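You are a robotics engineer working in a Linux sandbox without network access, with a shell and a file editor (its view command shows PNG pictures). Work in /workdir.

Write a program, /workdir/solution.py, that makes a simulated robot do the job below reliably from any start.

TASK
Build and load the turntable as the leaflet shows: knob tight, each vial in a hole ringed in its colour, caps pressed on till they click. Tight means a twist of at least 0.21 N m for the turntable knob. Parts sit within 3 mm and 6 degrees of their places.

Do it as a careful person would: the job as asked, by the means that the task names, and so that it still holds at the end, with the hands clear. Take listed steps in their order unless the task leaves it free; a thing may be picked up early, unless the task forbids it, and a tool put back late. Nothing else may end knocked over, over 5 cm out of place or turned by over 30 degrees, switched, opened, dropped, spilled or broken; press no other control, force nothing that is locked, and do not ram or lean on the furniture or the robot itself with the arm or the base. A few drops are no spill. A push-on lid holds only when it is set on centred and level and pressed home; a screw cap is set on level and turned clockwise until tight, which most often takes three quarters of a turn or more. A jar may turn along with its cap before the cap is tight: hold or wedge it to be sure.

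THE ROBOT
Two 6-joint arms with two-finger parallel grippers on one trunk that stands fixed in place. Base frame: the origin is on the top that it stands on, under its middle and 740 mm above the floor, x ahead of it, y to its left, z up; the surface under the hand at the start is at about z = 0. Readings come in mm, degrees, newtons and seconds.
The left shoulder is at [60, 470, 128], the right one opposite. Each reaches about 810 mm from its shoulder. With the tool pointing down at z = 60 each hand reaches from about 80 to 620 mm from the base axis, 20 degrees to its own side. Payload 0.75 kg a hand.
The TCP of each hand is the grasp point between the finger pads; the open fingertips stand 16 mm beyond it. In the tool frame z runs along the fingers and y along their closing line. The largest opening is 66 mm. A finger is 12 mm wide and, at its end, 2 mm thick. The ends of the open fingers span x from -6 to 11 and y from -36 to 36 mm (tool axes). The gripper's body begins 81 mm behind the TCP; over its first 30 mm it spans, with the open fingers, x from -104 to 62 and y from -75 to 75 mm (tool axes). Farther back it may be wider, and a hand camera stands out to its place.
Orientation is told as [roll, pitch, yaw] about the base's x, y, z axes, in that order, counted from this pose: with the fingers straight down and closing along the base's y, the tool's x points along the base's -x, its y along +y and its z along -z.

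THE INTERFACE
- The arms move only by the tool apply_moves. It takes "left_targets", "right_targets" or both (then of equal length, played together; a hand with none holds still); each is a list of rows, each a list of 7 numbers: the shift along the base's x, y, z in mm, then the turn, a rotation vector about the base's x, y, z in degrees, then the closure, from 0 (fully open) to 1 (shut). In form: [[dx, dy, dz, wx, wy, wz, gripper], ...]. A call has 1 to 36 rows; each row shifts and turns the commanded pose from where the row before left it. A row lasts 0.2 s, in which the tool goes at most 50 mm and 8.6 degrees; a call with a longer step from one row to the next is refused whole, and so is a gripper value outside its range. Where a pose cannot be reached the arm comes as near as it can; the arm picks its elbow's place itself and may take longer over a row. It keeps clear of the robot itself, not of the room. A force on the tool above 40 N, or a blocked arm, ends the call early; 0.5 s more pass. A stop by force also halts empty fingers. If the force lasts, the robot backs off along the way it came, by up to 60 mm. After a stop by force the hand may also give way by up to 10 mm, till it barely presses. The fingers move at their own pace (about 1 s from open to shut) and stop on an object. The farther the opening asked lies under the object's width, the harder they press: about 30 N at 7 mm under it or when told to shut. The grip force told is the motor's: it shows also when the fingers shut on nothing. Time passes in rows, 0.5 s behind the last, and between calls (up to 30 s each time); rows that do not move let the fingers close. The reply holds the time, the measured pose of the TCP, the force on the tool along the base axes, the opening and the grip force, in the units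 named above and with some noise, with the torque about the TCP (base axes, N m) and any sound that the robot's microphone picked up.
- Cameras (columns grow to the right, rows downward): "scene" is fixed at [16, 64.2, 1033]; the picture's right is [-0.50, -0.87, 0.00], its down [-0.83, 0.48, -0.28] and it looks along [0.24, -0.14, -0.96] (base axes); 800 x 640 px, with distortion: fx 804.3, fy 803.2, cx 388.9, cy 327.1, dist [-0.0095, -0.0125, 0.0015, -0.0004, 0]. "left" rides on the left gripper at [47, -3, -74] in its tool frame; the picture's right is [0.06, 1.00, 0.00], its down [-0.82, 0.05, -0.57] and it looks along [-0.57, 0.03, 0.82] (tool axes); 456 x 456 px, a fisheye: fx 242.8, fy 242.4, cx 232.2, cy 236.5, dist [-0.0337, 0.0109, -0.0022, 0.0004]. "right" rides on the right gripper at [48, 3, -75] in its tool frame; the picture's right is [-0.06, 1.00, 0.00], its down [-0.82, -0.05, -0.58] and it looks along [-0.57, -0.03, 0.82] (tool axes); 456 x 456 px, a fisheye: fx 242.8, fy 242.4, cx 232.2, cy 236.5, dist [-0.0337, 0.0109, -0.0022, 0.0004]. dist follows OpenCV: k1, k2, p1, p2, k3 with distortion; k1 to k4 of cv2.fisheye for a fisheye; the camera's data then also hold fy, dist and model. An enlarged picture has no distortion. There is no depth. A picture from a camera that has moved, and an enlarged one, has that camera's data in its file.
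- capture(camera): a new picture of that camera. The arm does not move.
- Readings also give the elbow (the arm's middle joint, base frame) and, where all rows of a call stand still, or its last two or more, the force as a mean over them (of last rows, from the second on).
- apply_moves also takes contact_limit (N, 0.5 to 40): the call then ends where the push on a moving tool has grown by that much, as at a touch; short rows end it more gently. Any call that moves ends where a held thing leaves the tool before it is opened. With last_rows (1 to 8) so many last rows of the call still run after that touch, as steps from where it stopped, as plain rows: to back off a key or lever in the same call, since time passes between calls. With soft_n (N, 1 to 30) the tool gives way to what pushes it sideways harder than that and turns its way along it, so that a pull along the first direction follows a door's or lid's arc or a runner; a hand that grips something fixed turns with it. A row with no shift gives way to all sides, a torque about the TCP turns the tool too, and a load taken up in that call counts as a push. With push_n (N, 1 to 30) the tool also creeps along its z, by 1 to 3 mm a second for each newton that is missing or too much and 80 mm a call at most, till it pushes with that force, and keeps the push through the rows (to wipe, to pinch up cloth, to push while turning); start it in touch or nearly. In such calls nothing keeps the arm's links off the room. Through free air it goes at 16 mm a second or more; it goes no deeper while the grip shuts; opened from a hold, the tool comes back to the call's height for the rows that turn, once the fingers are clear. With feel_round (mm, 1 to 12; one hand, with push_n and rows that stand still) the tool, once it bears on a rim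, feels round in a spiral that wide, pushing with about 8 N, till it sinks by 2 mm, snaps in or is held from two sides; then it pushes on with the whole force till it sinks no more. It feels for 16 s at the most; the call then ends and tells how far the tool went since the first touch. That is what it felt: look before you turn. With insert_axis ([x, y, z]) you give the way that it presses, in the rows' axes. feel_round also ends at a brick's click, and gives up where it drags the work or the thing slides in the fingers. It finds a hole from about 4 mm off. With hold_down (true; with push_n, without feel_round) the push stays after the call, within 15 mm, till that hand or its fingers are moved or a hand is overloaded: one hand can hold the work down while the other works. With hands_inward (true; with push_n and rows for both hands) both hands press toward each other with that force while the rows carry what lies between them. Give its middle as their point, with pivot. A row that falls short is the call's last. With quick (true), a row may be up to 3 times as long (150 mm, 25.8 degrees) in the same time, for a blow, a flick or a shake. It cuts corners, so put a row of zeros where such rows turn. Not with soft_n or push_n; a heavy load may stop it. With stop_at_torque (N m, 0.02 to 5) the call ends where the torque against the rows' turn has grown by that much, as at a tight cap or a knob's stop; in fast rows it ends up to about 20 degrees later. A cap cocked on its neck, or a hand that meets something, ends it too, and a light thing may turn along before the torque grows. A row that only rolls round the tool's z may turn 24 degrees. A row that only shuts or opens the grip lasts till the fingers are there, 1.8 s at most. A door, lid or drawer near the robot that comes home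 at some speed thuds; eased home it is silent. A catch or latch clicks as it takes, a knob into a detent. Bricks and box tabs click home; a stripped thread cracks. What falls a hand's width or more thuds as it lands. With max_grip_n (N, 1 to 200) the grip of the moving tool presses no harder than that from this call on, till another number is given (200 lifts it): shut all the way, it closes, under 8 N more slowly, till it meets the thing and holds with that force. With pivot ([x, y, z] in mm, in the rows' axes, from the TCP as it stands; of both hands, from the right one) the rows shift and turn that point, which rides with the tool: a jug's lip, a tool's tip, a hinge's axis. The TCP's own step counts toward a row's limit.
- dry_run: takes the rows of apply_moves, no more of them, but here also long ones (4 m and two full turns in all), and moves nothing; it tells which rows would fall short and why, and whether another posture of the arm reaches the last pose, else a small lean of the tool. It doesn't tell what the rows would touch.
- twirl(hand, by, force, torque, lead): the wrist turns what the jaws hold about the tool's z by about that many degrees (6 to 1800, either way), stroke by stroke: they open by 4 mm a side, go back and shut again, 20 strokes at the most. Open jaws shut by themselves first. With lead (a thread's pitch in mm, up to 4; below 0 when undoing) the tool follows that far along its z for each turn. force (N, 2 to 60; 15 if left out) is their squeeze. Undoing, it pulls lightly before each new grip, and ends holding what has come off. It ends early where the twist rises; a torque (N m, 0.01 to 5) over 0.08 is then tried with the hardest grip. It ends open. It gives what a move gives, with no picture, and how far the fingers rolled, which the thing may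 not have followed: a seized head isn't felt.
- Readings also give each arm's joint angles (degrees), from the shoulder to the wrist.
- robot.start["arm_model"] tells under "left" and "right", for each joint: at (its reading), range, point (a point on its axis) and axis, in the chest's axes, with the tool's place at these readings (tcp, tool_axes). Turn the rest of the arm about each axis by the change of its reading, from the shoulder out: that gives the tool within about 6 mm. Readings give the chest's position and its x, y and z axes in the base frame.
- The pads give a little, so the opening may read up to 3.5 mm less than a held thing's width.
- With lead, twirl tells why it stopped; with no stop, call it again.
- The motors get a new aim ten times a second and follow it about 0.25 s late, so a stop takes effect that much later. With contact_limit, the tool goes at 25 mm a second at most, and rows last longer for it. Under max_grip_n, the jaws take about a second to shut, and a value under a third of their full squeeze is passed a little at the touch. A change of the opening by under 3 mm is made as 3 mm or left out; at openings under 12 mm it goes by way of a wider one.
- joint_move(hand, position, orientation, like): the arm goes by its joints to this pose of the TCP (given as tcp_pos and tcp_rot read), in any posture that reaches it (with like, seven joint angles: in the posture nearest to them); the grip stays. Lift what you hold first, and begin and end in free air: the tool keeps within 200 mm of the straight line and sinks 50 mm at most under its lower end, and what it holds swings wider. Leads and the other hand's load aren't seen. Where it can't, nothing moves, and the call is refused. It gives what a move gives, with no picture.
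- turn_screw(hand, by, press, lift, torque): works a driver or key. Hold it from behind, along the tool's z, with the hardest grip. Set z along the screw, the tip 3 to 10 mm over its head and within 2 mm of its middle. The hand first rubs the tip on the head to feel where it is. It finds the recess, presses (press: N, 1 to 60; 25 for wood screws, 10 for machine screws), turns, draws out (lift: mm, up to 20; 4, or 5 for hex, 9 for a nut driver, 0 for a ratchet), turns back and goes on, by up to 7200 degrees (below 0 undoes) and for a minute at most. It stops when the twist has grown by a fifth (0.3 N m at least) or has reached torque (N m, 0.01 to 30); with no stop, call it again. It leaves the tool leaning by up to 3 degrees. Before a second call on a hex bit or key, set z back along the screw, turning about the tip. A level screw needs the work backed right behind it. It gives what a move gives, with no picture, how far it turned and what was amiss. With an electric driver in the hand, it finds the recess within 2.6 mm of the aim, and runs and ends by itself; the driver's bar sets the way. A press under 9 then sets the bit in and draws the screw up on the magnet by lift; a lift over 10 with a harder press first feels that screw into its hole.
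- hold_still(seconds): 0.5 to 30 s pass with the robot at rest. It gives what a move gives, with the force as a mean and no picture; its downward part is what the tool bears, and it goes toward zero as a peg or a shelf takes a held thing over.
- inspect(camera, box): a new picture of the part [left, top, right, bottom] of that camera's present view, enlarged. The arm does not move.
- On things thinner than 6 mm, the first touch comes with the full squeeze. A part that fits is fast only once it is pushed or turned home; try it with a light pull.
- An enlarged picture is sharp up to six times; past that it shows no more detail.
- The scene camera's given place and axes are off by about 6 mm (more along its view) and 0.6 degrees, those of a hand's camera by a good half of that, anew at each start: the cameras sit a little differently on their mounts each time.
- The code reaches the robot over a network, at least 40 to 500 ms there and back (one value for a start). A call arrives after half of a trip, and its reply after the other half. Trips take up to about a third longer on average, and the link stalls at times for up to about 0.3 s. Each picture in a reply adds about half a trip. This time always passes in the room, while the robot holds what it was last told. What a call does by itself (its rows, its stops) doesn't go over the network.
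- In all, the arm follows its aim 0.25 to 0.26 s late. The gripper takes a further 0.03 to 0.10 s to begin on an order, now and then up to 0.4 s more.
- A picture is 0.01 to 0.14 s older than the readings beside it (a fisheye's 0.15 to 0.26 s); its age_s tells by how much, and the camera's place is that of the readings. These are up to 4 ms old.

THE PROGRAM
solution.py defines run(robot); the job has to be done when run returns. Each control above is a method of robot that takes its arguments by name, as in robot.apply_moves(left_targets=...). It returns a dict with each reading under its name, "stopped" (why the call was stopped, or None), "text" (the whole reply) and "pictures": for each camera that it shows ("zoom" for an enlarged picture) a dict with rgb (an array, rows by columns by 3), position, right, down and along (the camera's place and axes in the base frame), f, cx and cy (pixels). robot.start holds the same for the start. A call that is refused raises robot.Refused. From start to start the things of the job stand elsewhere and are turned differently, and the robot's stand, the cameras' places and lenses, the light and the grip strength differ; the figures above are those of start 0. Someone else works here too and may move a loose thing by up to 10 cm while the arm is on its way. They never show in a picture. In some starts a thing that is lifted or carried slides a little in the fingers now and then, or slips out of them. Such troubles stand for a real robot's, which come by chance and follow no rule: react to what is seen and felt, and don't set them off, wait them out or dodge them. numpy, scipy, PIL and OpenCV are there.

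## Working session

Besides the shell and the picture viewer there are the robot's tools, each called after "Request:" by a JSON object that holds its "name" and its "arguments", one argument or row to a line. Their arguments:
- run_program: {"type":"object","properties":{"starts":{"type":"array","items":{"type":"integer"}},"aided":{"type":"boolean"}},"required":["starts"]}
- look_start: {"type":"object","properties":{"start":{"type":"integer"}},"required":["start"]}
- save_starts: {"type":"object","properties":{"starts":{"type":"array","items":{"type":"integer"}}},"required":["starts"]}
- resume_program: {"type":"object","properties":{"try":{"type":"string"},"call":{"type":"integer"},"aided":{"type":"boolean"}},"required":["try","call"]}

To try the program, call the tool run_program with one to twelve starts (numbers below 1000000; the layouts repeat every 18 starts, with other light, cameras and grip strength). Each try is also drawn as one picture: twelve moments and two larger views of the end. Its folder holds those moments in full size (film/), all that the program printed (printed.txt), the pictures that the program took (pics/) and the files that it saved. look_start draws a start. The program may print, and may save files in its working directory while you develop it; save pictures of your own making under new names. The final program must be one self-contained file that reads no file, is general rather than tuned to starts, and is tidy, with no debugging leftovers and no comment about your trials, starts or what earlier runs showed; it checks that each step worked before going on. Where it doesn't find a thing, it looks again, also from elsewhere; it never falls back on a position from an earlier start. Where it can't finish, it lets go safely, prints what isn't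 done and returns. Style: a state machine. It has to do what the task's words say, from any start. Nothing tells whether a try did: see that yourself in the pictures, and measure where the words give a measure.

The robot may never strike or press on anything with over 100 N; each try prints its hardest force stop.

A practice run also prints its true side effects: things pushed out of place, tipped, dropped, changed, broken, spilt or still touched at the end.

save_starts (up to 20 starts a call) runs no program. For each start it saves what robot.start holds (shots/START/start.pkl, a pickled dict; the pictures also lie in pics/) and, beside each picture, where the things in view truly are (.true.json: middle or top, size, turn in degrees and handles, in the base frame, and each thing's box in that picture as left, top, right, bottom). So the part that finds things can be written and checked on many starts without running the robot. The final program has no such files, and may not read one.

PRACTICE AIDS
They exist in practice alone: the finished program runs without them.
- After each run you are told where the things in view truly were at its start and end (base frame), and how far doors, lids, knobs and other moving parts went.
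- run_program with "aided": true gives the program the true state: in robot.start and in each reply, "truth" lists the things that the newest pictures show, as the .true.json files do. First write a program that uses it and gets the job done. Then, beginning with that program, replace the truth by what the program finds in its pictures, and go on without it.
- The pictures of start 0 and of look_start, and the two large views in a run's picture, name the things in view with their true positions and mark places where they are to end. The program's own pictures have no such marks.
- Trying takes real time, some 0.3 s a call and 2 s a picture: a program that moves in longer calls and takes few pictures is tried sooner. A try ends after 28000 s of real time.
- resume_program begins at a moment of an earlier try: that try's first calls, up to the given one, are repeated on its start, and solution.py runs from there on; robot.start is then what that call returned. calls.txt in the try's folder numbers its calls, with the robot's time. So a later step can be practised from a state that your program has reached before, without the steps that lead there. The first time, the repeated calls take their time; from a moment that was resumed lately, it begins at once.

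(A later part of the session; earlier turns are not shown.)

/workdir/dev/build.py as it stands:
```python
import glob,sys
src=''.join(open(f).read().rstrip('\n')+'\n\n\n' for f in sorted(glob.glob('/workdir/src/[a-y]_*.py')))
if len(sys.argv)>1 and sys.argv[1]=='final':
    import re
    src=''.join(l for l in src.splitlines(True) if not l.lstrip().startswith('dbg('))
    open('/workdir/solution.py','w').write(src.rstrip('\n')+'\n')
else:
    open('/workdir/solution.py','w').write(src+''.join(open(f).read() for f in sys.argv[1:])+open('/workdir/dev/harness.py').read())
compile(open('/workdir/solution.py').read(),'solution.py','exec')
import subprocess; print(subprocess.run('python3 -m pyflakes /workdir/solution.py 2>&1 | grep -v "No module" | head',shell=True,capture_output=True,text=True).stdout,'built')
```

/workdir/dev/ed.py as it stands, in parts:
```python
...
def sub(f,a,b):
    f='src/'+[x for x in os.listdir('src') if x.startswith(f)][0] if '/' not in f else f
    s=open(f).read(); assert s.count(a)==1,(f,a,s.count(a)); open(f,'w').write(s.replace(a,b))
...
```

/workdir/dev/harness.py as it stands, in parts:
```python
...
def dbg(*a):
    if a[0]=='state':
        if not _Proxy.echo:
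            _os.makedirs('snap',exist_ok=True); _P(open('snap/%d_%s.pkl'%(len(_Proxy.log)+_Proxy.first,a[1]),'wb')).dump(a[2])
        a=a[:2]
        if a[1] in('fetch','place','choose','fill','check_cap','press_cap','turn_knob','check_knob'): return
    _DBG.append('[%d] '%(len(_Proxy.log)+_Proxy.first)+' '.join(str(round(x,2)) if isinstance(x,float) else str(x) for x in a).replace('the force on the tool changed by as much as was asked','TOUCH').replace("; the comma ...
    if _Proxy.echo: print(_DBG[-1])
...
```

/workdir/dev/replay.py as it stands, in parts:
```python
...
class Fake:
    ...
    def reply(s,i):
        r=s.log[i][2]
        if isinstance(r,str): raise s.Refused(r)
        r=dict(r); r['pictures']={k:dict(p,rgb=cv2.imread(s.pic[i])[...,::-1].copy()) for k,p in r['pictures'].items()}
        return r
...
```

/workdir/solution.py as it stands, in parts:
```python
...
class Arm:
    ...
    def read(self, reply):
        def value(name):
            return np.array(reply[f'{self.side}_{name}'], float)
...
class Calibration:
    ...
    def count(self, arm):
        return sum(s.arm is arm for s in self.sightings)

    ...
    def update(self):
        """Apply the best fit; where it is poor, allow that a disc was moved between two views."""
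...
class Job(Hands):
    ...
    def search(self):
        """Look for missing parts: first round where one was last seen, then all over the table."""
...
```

```bash
cd /workdir; cat src/i_job.py; cat dev/harness.py
```

```text
# ---------------------------------------------------------------- the job, state by state

# Views that calibrate an arm: the hand's roll and lean in degrees, and its distance from the disc.
CALIBRATION_VIEWS = ((0, 0, 150), (70, 0, 130), (-70, 15, 130), (20, -19, 140), (-20, 27, 130),
                     (110, 10, 170), (-40, 0, 170), (40, 27, 170))
# Sweeps over the table for a part that is missing: the hand's roll in degrees, and its distance.
SEARCHES = ((60, 150), (-70, 150), (140, 130))
# The pushes on a cap, in newtons, round by round.
PUSHES = ((17, 22), (18, 24), (22, 30))
ASKEW = 2.2                             # a cap this far off its hole sits on a vial that leans by some 5 degrees
BESIDE = 6.0                            # a held part this far off to the side has missed its place
# So near its seat a part may be let go; a spacer or a vial goes the rest of the way by itself.
DEEP_ENOUGH = dict(plate=3.5, cap=5.0, spacer=9.0, **dict.fromkeys(VIALS, 9.0))
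MOST_STEPS = 500
STROKE = 138 * DEG                      # the wrist turns the knob from minus this angle to plus
TIGHT = .26                             # N m as read: the 0.21 asked for, and the wrist's own friction
MARGIN = .06                            # so much more twist is tried for, with up to four grips
HOLD_DOWN = (7, 7, 14)                  # N, grip by grip; a harder push holds the turntable, but lets the pads slip


class Job(Hands):
    """The state machine.  Each state does one step, checks it, and returns the next state.

    find_discs -> calibrate -> survey -> choose
    choose -> fetch -> place -> fill -> choose                          the plate
                       place -> check_seat -> fill                      a spacer, a vial
                       place -> turn_knob <-> check_knob -> fill        the knob
                       place -> check_cap <-> press_cap, then fill      a cap
    choose -> straighten -> choose                                      a vial leans in its hole
    choose -> draw_near -> choose                                       the turntable is too far off for the knob
    choose -> search -> choose                                          a part is missing
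    choose -> (relay ->) salvage -> put_aside -> choose                 a part has fallen, or is hard to get at
    choose -> resume -> check_seat, check_knob or check_cap             a part is in its place, but not fast
    choose -> review -> finish                                          nothing is left to do
    A Trouble in any state leads to recover, and from there to choose or finish.
    """

    def __init__(self, robot):
        super().__init__(robot)
        self.slot = self.part = self.plan = self.spot = self.pose = None
        self.searches = self.troubles = self.rounds = self.reviews = 0
        self.twists = []

    def find_discs(self):
        """Find the base, the leaflet and the plate roughly: in the scene picture, or else with a hand's camera."""
        world, view = self.world, self.scene()
        self.spot_discs(view, [300, 50], 300, 1)
        self.scout('base')
        if world.base is None:
            return self.finish
        world.leaflet = search_leaflet(view, world.base.p)
        if world.leaflet is None:
            view = self.look_at(self.nearest(world.base.p), world.base.p, 240)
            world.leaflet = (view and search_leaflet(view, world.base.p)) or Pose(world.base.p + [DISC_R + 30, 0, 0])
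        self.scout('plate')
        return self.calibrate if world.colours else self.finish

    def calibrate(self):
        """View a disc from several sides with each hand, to learn where the fingers and cameras truly are."""
        world, calibration, rough = self.world, self.calibration, self.world.base.p
        for arm in self.arms[::-1]:
            near, far = sorted(('base', 'plate'), key=lambda name: norm(self.disc(name).p - arm.chain.shoulder))
            for view in CALIBRATION_VIEWS:
                if calibration.count(arm) < 5:
                    self.sight(arm, near, *view)
            if near == 'plate':
                self.sight(arm, far, 0, 27, 130)
        world.base = calibration.discs.get('base', world.base)
        if norm(world.base.p - rough) < 30:
            world.leaflet = world.leaflet.shifted(world.base.p - rough)
        plate, = world.of_kind('plate')
        plate.pose = calibration.discs.get('plate', plate.pose)
        dbg('cal', [(calibration.count(a), np.degrees(a.offsets)) for a in self.arms])
        return self.survey

    def survey(self):
        """Map the leaflet, the rack and all loose parts."""
        self.sight_leaflet()
        self.sweep(TABLE)
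        self.world.lay_out()
        dbg('found', {k: len(self.world.of_kind(k)) for k in NEEDED})
        return self.choose

    def choose(self):
        """Pick the next place to fill, a part for it, and the way to take that."""
        world = self.world
        self.slot = slot = world.next_slot()
        if slot is None:
            return self.review
        if slot.doubtful:
            return self.straighten
        if slot.kind == 'knob' and all(shortfall(world, arm, 5).any() for arm in self.arms):
            return self.draw_near
        if slot.begun:
            return self.resume
        if world.lacking() and self.searches <= len(SEARCHES):
            return self.search
        self.searches *= bool(world.lacking())
        seat, self.spot = world.seat(slot), None
        for part in world.parts:
            ways = part.posture != UPRIGHT and salvage_plans(world, self.arms, part)
            if ways and (part.kind == slot.kind or part.failures < 3 and ways[0].cost < BRUSH + 10):
                self.part, self.plan = part, ways[part.failures // 2 * 3 % len(ways)]
                dbg('== salvage', self.part.kind, self.part.posture, '->', self.plan.posture, self.plan.arm.side, self.plan.width, np.arccos(-self.plan.hand.R[2, 2]) / DEG, self.plan.cost, self.part.pose.p)
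                return self.salvage
        ready = [part for part in world.of_kind(slot.kind) if part.posture == UPRIGHT and not part.propped]
        for part in sorted(ready, key=lambda part: norm(part.pose.p - seat.p) + 500 * (part.failures - part.likeness)):
            ways = plans(world, self.arms, part, seat, slot)
            if ways:
                self.part, self.plan = part, ways[part.failures % len(ways)]
                dbg('==', slot.name, self.plan.arm.side, np.arccos(-self.plan.hand.R[2, 2]) / DEG, self.plan.cost, self.part.pose.p)
                return self.fetch
        return self.relay

    def search(self):
        """Look for missing parts: first round where one was last seen, then all over the table."""
        world = self.world
        dbg('search', self.searches, world.lacking(), world.last_seen)
        if 'plate' in world.lacking():
            self.scout('plate')
        if self.searches:
            roll, distance = SEARCHES[self.searches - 1]
            self.sweep(TABLE, roll * DEG, distance, lambda: not world.lacking())
        elif world.last_seen is not None:
            self.sweep(world.last_seen + NEARBY, enough=lambda: not world.lacking())
        self.searches += 1
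        return self.choose

    def relay(self):
        """No one grasp brings a part to its place: move it to where a second one does, or move what is in its way."""
        world, slot = self.world, self.slot
        slot.failures += 1
        seat, wanted = world.seat(slot), world.of_kind(slot.kind)
        neighbours = [part for part in world.parts if part.kind != 'plate' and part not in wanted
                      and any(norm(part.pose.p - other.pose.p) < 45 for other in wanted)]
        for part in (part for part in wanted + neighbours if part.posture == UPRIGHT):
            only_clearing = part.kind != slot.kind or part.propped
            for spot in world.free_spots(part.kind, (part.pose.p + 2 * seat.p) / 3, part)[:60:3]:
                spot = spot @ Pose(R=rot_z(part.pose.yaw))
                ways = plans(world, self.arms, part, spot)
                if ways and (only_clearing or plans(world, self.arms, Part(part.kind, spot), seat, slot)):
                    self.part, self.plan, self.spot = part, ways[0], spot
                    dbg('== relay', slot.name, part.kind, self.plan.arm.side, self.plan.cost, part.pose.p, spot.p)
                    return self.salvage
        for part in wanted + neighbours if slot.kind != 'plate' else ():
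            ways = salvage_plans(world, self.arms, part)
            if ways:
                self.part, self.plan = part, ways[part.failures % len(ways)]
                return self.salvage
        slot.failures += PATIENCE // 2
        raise Trouble(f'no part for the {slot.name} is to be had')

    def salvage(self):
        """Take a part that is to be put down elsewhere on the table."""
        self.part.failures += 1
        self.take(self.plan, self.part)
        return self.put_aside

    def fetch(self):
        """Take the part for the next place."""
        slot, arm = self.slot, self.plan.arm
        if slot.kind == 'plate' or self.watcher is None or slot.kind == 'spacer' and self.watcher is not arm:
            self.overview(arm, self.world.base.R @ self.plan.hand.R if slot.kind == 'plate' else arm.tool.R)
        self.part.failures += 1
        for hand in self.arms:
            hand.clicked = False
        self.take(self.plan, self.part)
        return self.place

    def place(self):
        """Put the held part in its place; a cap only loosely, the knob only onto the end of the spindle."""
        slot, self.rounds, self.twists = self.slot, 0, []
        slot.clicked = False
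        self.bring(slot)
        for _ in range(5):
            self.offer(slot)
            foot = self.set_down(slot, 4 if slot.kind in ('knob', 'cap') else 7)
            if slot.kind == 'knob':
                if norm(foot[:2]) < (1.6 if foot[2] < 9.3 else 1.0):
                    self.held, slot.begun = None, True
                    return self.turn_knob
                continue
            if foot[2] > (5.0 if slot.kind == 'cap' else 3.5) and norm(foot[:2]) < BESIDE:
                foot = self.bear(slot, 8, .8, feel_round=3)
            if foot[2] < DEEP_ENOUGH[slot.kind] and norm(foot[:2]) < BESIDE:
                slot.begun = True
                self.let_go(22 if slot.kind == 'cap' else HOVER)
                return dict(plate=self.fill, cap=self.check_cap).get(slot.kind, self.check_seat)
            self.rise(self.held.arm, self.entry(slot).p[2] + 8 - self.held.place.p[2])
        slot.doubtful = slot.kind == 'cap'
        raise Trouble(f'the {slot.name} does not go in')

    def straighten(self):
        """Stand the vial under a cap's place upright, with two pinches crosswise to each other."""
        vial, plan = self.world.vial_at(self.slot), None
        self.slot.doubtful = False
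        for _ in range(2):
            ways = stances(self.world, self.arms, vial, 26, unlike=plan)
            if not ways:
                raise Trouble(f'no hand gets at the {vial.name}')
            plan = ways[0]
            dbg('== straighten', plan.arm.side, plan.cost, plan.hand.R[:, 1], np.arccos(-plan.hand.R[2, 2]) / DEG)
            self.pinch(plan, vial)
        return self.choose

    def draw_near(self):
        """Slide the turntable nearer by the plate's hub, since only an upright hand turns the knob."""
        world, slot = self.world, self.slot
        hub = next(other for other in world.slots if other.kind == 'plate')
        ways = dragging_plans(world, self.arms, hub)
        if not ways:
            raise Trouble('no hand gets at the turntable')
        plan = ways[slot.failures // 2 % len(ways)]
        slot.failures += 1
        dbg('== draw near', shortfall(world, plan.arm, SPARE), plan.arm.side, plan.cost, np.arccos(-plan.hand.R[2, 2]) / DEG)
        self.drag(plan, hub, shortfall(world, plan.arm, SPARE))
        self.overview(plan.arm, plan.arm.tool.R)
        return self.choose

    def resume(self):
        """Go back to a part that is in its place but not yet fast, or that may have dropped into it."""
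        slot, clicked = self.slot, any(arm.clicked for arm in self.arms)
        ways = stances(self.world, self.arms, slot)
        if not ways:
            raise Trouble(f'no hand gets at the {slot.name}')
        plan = ways[slot.failures % min(len(ways), 3)]
        plan.arm.closure, plan.arm.clicked, self.rounds, self.twists = 1 - 44 / FULL_GAP, clicked, 0, []
        self.overview(plan.arm, self.world.base.R @ plan.hand.R)
        self.travel(plan.arm, (self.world.seat(slot) @ plan.hand).raised(22))
        return dict(cap=self.check_cap, knob=self.check_knob).get(slot.kind, self.check_seat)

    def inspect(self):
        """Look at the part in its place: its height over the seat.  If it doesn't show, look twice from elsewhere."""
        slot = self.slot
        self.pose = self.seen_in_place(self.active, slot)
        if self.pose is None:
            slot.misses += 1
            slot.begun = slot.misses % 3 > 0
            self.world.last_seen = flat(self.world.seat(slot).p)
            raise Trouble(f'the {slot.name} is not in its place')
        slot.misses = 0
        return self.world.seat(slot).inv(self.pose.p)[2]

    def check_seat(self):
        """A spacer or a vial is done once it is seen in its place."""
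        self.inspect()
        return self.fill

    def fill(self):
        self.slot.begun, self.slot.filled = False, True
        return self.choose

    def check_cap(self):
        """A cap is on once it has been pressed and heard to take, and its vial stands upright."""
        slot = self.slot
        slot.clicked |= self.rounds > 0 and self.active.clicked
        self.inspect()
        if self.leaning(slot, self.pose) > ASKEW + 2 * (not slot.clicked) + .15 * slot.failures:
            slot.doubtful = True
            raise Trouble(f'the {self.world.vial_at(slot).name} leans')
        if slot.clicked:
            return self.fill
        if self.rounds == len(PUSHES):
            slot.failures += PATIENCE // 2
            raise Trouble('the cap does not click')
        return self.press_cap

    def press_cap(self):
        """Press the middle of the cap with the shut fingertips."""
        arm, top = self.active, self.pose.levelled(CAP_SEAT + HEIGHT['cap'])
        axes = arm.tool.R
        lowest = [2.75 - 5 * np.clip(axes[2, 0] / .15, -1, 1), 0, TIP]
        arm.grip(0)
        self.land(arm, Pose(lowest), Pose(top.raised(2).p, axes), 1.0)
        dbg('press', 4, arm.tool(lowest) - top.p, arm.force, arm.heard, arm.stopped)
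        for push in PUSHES[self.rounds]:
            arm.press(push, arm.rest(10), touching=True)
            dbg('press', push, arm.tool(lowest) - top.p, arm.force, arm.heard, arm.stopped)
            if arm.clicked or norm((arm.tool(lowest) - top.p)[:2]) > 5:
                break
        self.rounds += 1
        arm.relax()
        self.rise(arm, 25)
        arm.grip(44)
        return self.check_cap

    def turn_knob(self):
        """One stroke of the wrist; where that runs into resistance low on the spindle, tighten."""
        arm = self.active
        seated = self.rounds and self.world.seat(self.slot).inv(self.pose.p)[2] < 3.5
        arm.relax(.6 * DEG)
        runs_free = arm.roll(STROKE, stop_at_torque=.15)
        dbg('stroke', arm.torque[2], arm.gap, self.world.seat(self.slot).inv(arm.tool.p), arm.stopped)
        self.twists = self.twists + [self.twist(arm)] if seated and not runs_free else []
        arm.relax()
        arm.grip(44)
        if arm.q[5] * arm.chain.clockwise > STROKE / 2:
            arm.roll(-STROKE)
        return self.check_knob

    def check_knob(self):
        """The knob is done when it is seated and tight; else take a new grip on it."""
        arm, height = self.active, self.inspect()
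        if height < 2 and max(self.twists, default=0) > TIGHT + MARGIN * (len(self.twists) < 4):
            self.rise(arm)
            return self.fill
        self.rounds += 1
        if self.rounds > 18:
            self.slot.failures += PATIENCE // 2
            raise Trouble('the knob does not get tight')
        yaw = np.arctan2(-arm.tool.R[0, 1], arm.tool.R[1, 1])
        tool = Pose(self.world.seat(self.slot)([0, 0, max(height, 0) + 22]), tool_axes(yaw, 0))
        if norm((arm.tool.p - tool.p) * [1, 1, .4]) > 1.3:
            self.settle(arm, tool, 1.2)
        arm.grip(0)
        return self.turn_knob

    def twist(self, arm):
        """Turn the knob on slowly, pressing the turntable onto the table so that it stays: the highest twist."""
        highest, level = 0, arm.tool.p[2]
        for _ in range(10):
            rows = arm.rest(2) + [[0.0, 0.0, 0.0, *map(float, arm.reading.R[:, 2] * .6), arm.closure]] * 5 + arm.rest(2)
            arm.press(HOLD_DOWN[len(self.twists) % len(HOLD_DOWN)], rows, touching=True)
            dbg('twist %.2f' % arm.torque[2], arm.stopped, arm.heard, self.world.seat(self.slot).inv(arm.tool.p), arm.gap)
            if arm.tool.p[2] < level - 3:       # the pads slide down toward the hub, which would feel tight
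                break
            highest = max(highest, arm.torque[2])
            if highest > TIGHT + MARGIN + .02 or highest > max(.15, arm.torque[2] + .06):
                break
        return highest

    def put_aside(self):
        """Put the held part down on a free spot of the table."""
        held = self.held
        spots = [self.spot] if self.spot else self.world.free_spots(held.kind, held.place.p)[:90:3]
        self.spot = None
        costs = np.array([self.spin_costs(spot) + index / 10 for index, spot in enumerate(spots)])
        if np.isinf(costs.min(initial=np.inf)):
            raise Trouble(f'there is no room to put the {held.kind} down')
        index, spin = np.unravel_index(costs.argmin(), costs.shape)
        self.stand(spots[index] @ spun(spin))
        return self.choose

    def recover(self):
        """After a trouble: get the hand clear, put down what it holds, and choose anew."""
        world, slot, arm, held = self.world, self.slot, self.active, self.held
        self.troubles, self.watcher = self.troubles + 1, None
        if slot:
            slot.failures += 1
        if held and not self.holds(arm, held.width):
            slot.begun = held.kind == slot.kind != 'plate' and norm(self.foot(slot)[:2]) < 10
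            world.last_seen, world.phantoms, self.held, self.searches = flat(held.place.p), [], None, 0
        if not self.held:
            arm.grip(min(FULL_GAP, arm.gap + 12))
        self.rise(arm)
        if self.troubles > 4 * PATIENCE:
            return self.finish
        if self.held:
            return self.put_aside
        return self.choose if world.slots else self.find_discs

    def review(self):
        """Look the finished work over; go back to the knob or a cap that is not right in its place."""
        arm, self.reviews = self.active, self.reviews + 1
        slots = [slot for slot in self.world.slots if slot.filled and slot.kind in ('knob', 'cap')]
        if not slots or self.reviews > 2:
            return self.finish
        arm.closure = 0.0
        self.overview(arm, tool_axes(arm.heading(self.world.base.p), 0))
        for slot in slots:
            pose = self.seen_in_place(arm, slot)
            if pose is None or self.leaning(slot, pose) > ASKEW + .5:
                slot.begun, slot.filled = True, False
        return self.finish if all(slot.filled for slot in slots) else self.choose

    def finish(self):
        """Set down whatever is still held, and take both hands away."""
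        if self.held:
            self.active.press(3, self.active.rest(30))
            self.let_go()
        for arm in self.arms:
            self.park(arm)

    def work(self, state):
        for steps_left in range(MOST_STEPS, 0, -1):
            state = state if steps_left > 2 else self.finish
            dbg('state', state.__name__, self)
            try:
                state = state()
            except (Trouble, self.robot.Refused, ArithmeticError, LookupError, ValueError, cv2.error) as trouble:
                print(f'{state.__name__}: {trouble}')
                dbg('TROUBLE', trouble, self.active.stopped, self.active.heard, '' if isinstance(trouble, Trouble) else _tb.format_exc())
                state = self.recover
            if state is None:
                break
        undone = [slot.name for slot in self.world.slots if not slot.filled] if self.world.slots else ['everything']
        print('Not done: ' + ', '.join(undone) if undone else 'The turntable is built and loaded.')


def run(robot):
    job = Job(robot)
    job.work(job.find_discs)

# ---- development harness (not part of the final program)
import pickle as _pk, traceback as _tb, time as _tm, sys as _sys, types as _ty, os as _os, io as _io
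np.set_printoptions(precision=1,suppress=True,linewidth=220,floatmode='fixed')
_DBG=[]
class _P(_pk.Pickler):
    def persistent_id(s,o):
        if isinstance(o,_Proxy): return 'robot'
        if isinstance(o,type) and globals().get(o.__name__) is o and o.__module__==Pose.__module__: return o.__name__
class _U(_pk.Unpickler):
    def persistent_load(s,n): return s.robot if n=='robot' else globals()[n]
def dbg(*a):
    if a[0]=='state':
        if not _Proxy.echo:
            _os.makedirs('snap',exist_ok=True); _P(open('snap/%d_%s.pkl'%(len(_Proxy.log)+_Proxy.first,a[1]),'wb')).dump(a[2])
        a=a[:2]
        if a[1] in('fetch','place','choose','fill','check_cap','press_cap','turn_knob','check_knob'): return
    _DBG.append('[%d] '%(len(_Proxy.log)+_Proxy.first)+' '.join(str(round(x,2)) if isinstance(x,float) else str(x) for x in a).replace('the force on the tool changed by as much as was asked','TOUCH').replace("; the commanded pose now lies on the row's line, as far along as the tool got",'').replace('; the commanded pose is now the measured one','').replace(' (left hand)','').replace(' (right hand)',''))
    if _Proxy.echo: print(_DBG[-1])
def _strip(r):
    r=dict(r); r['pictures']={k:{a:b for a,b in p.items() if a!='rgb'} for k,p in r.get('pictures',{}).items()}; return r
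class _Proxy:
    log=[]; echo=False; first=0
    def __init__(s,r): s._r=r; s.start=r.start; s.Refused=r.Refused
    def __getattr__(s,n):
        f=getattr(s._r,n)
        def g(**k):
            try: r=f(**k)
            except s.Refused as e:
                s.log.append((n,k,'REFUSED '+str(e))); raise
            s.log.append((n,k,_strip(r))); return r
        return g
_run=run
def run(robot):
    p=_Proxy(robot); t=_tm.time()
    try:
        if globals().get('RESUME'):
            u=_U(open(RESUME,'rb')); u.robot=p; job=u.load(); n,name=_os.path.basename(RESUME)[:-4].split('_',1); _Proxy.first=int(n)
            globals().get('resumed',lambda job,name:job.work(getattr(job,name)))(job,name)
        else: _run(p)
    except Exception: print(_tb.format_exc()[-900:])
    finally:
        if not _Proxy.echo:
            _pk.dump((robot.start,p.log),open('calls.pkl','wb')); open('dbg.txt','w').write('\n'.join(_DBG)+'\n')
        print('calls',len(p.log),'real %d'%(_tm.time()-t))
```

```bash
cd /workdir; cp solution.py /tmp/dev_solution.py; python3 dev/build.py final; cp solution.py /tmp/final_try.py; cp /tmp/dev_solution.py solution.py
cat > dev/tidy.py <<'E'
import ast,re,sys,collections
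s=open(sys.argv[1]).read(); t=ast.parse(s)
print('lines',s.count('\n'),'long',[i+1 for i,l in enumerate(s.splitlines()) if len(l)>120])
print('leftover',re.findall(r'dbg|_tb|TODO|open\(|pickle|truth',s))
loads=collections.Counter()
for n in ast.walk(t):
    if isinstance(n,ast.Name) and isinstance(n.ctx,ast.Load): loads[n.id]+=1
    if isinstance(n,ast.Attribute) and isinstance(n.ctx,ast.Load): loads[n.attr]+=1
for n in ast.walk(t):
    if isinstance(n,(ast.FunctionDef,ast.ClassDef)) and not loads[n.name] and not n.name.startswith('__'): print('unused def',n.name)
    if isinstance(n,ast.Attribute) and isinstance(n.ctx,ast.Store) and not loads[n.attr]: print('unused attr',n.attr,n.lineno)
    if isinstance(n,ast.Name) and isinstance(n.ctx,ast.Store) and not loads[n.id] and n.id!='_': print('unused name',n.id,n.lineno)
    if isinstance(n,(ast.Import,ast.ImportFrom)):
        for a in n.names:
            if not loads[a.asname or a.name]: print('unused import',a.name)
    if isinstance(n,ast.FunctionDef):
        l={m.id for m in ast.walk(n) if isinstance(m,ast.Name) and isinstance(m.ctx,ast.Load)}
        st={m.id for m in ast.walk(n) if isinstance(m,ast.Name) and isinstance(m.ctx,ast.Store)}|{a.arg for a in n.args.args}
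        u=st-l-{'_','self'}
        if u: print('unused local',n.name,u)
# attributes only loaded once, in own class
for name in ('heard','squeeze','force','torque','firmness','told'):
    print(name,loads[name],end='; ')
E
python3 dev/tidy.py /tmp/final_try.py; echo; grep -n "heard\|squeeze\|\.force" /tmp/final_try.py
```

```text
 built
lines 2368 long []
leftover []
unused local cap_shape {'eye'}
unused attr squeeze 811
heard 1; squeeze 0; force 1; torque 2; firmness 1; told 2; 
810:        self.force, self.torque = value('contact_force'), value('wrist_torque')
811:        self.gap, self.squeeze = float(value('finger_gap')), float(value('grasp_force'))
813:        self.heard = str(reply.get('heard', ''))
814:        self.clicked |= bool(re.search('click|snap', self.heard))
1082:    clicked: bool = False   # a cap that was pressed, and was heard to take
1945:            if missing < 3 or arm.stopped or norm(arm.force) > 30 or not self.holds(arm, plan.width):
2226:        """A cap is on once it has been pressed and heard to take, and its vial stands upright."""
```

```bash
cd /workdir/dev; cat > /tmp/e.py <<'E'
from ed import *
sub('d_arm',"""        self.force, self.torque = value('contact_force'), value('wrist_torque')
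        self.gap, self.squeeze = float(value('finger_gap')), float(value('grasp_force'))
""","""        self.force, self.torque, self.gap = value('contact_force'), value('wrist_torque'), float(value('finger_gap'))
""")
sub('d_arm',"""        self.heard = str(reply.get('heard', ''))
        self.clicked |= bool(re.search('click|snap', self.heard))
""","""        self.clicked |= bool(re.search('click|snap', str(reply.get('heard', ''))))
        dbg('quiet', vars(self).update(heard=str(reply.get('heard', '')), squeeze=float(value('grasp_force'))))
""")
sub('i_job',"""        if world.leaflet is None:
            view = self.look_at""","""        if world.leaflet is None:       # look from nearer; until it shows, keep clear of all that is behind the base
            view = self.look_at""")
E
cat ed.py | head -20; PYTHONPATH=. python3 /tmp/e.py; sed -i "s/^def dbg(\*a):/def dbg(*a):\n    if a[0]=='quiet': return/" harness.py; cd ..; python3 dev/build.py final; python3 dev/tidy.py solution.py; python3 dev/build.py; grep -n "quiet" solution.py
```

```text
import os; os.chdir('/workdir')
def sub(f,a,b):
    f='src/'+[x for x in os.listdir('src') if x.startswith(f)][0] if '/' not in f else f
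    s=open(f).read(); assert s.count(a)==1,(f,a,s.count(a)); open(f,'w').write(s.replace(a,b))
def between(f,a,b,new):
    f='src/'+[x for x in os.listdir('src') if x.startswith(f)][0] if '/' not in f else f
    s=open(f).read(); i=s.index(a); j=s.index(b,i) if b else len(s); open(f,'w').write(s[:i]+new+s[j:])
 built
lines 2366 long []
leftover []
unused local cap_shape {'eye'}
heard 0; squeeze 0; force 1; torque 2; firmness 1; told 2;  built
813:        dbg('quiet', vars(self).update(heard=str(reply.get('heard', '')), squeeze=float(value('grasp_force'))))
2416:    if a[0]=='quiet': return
```

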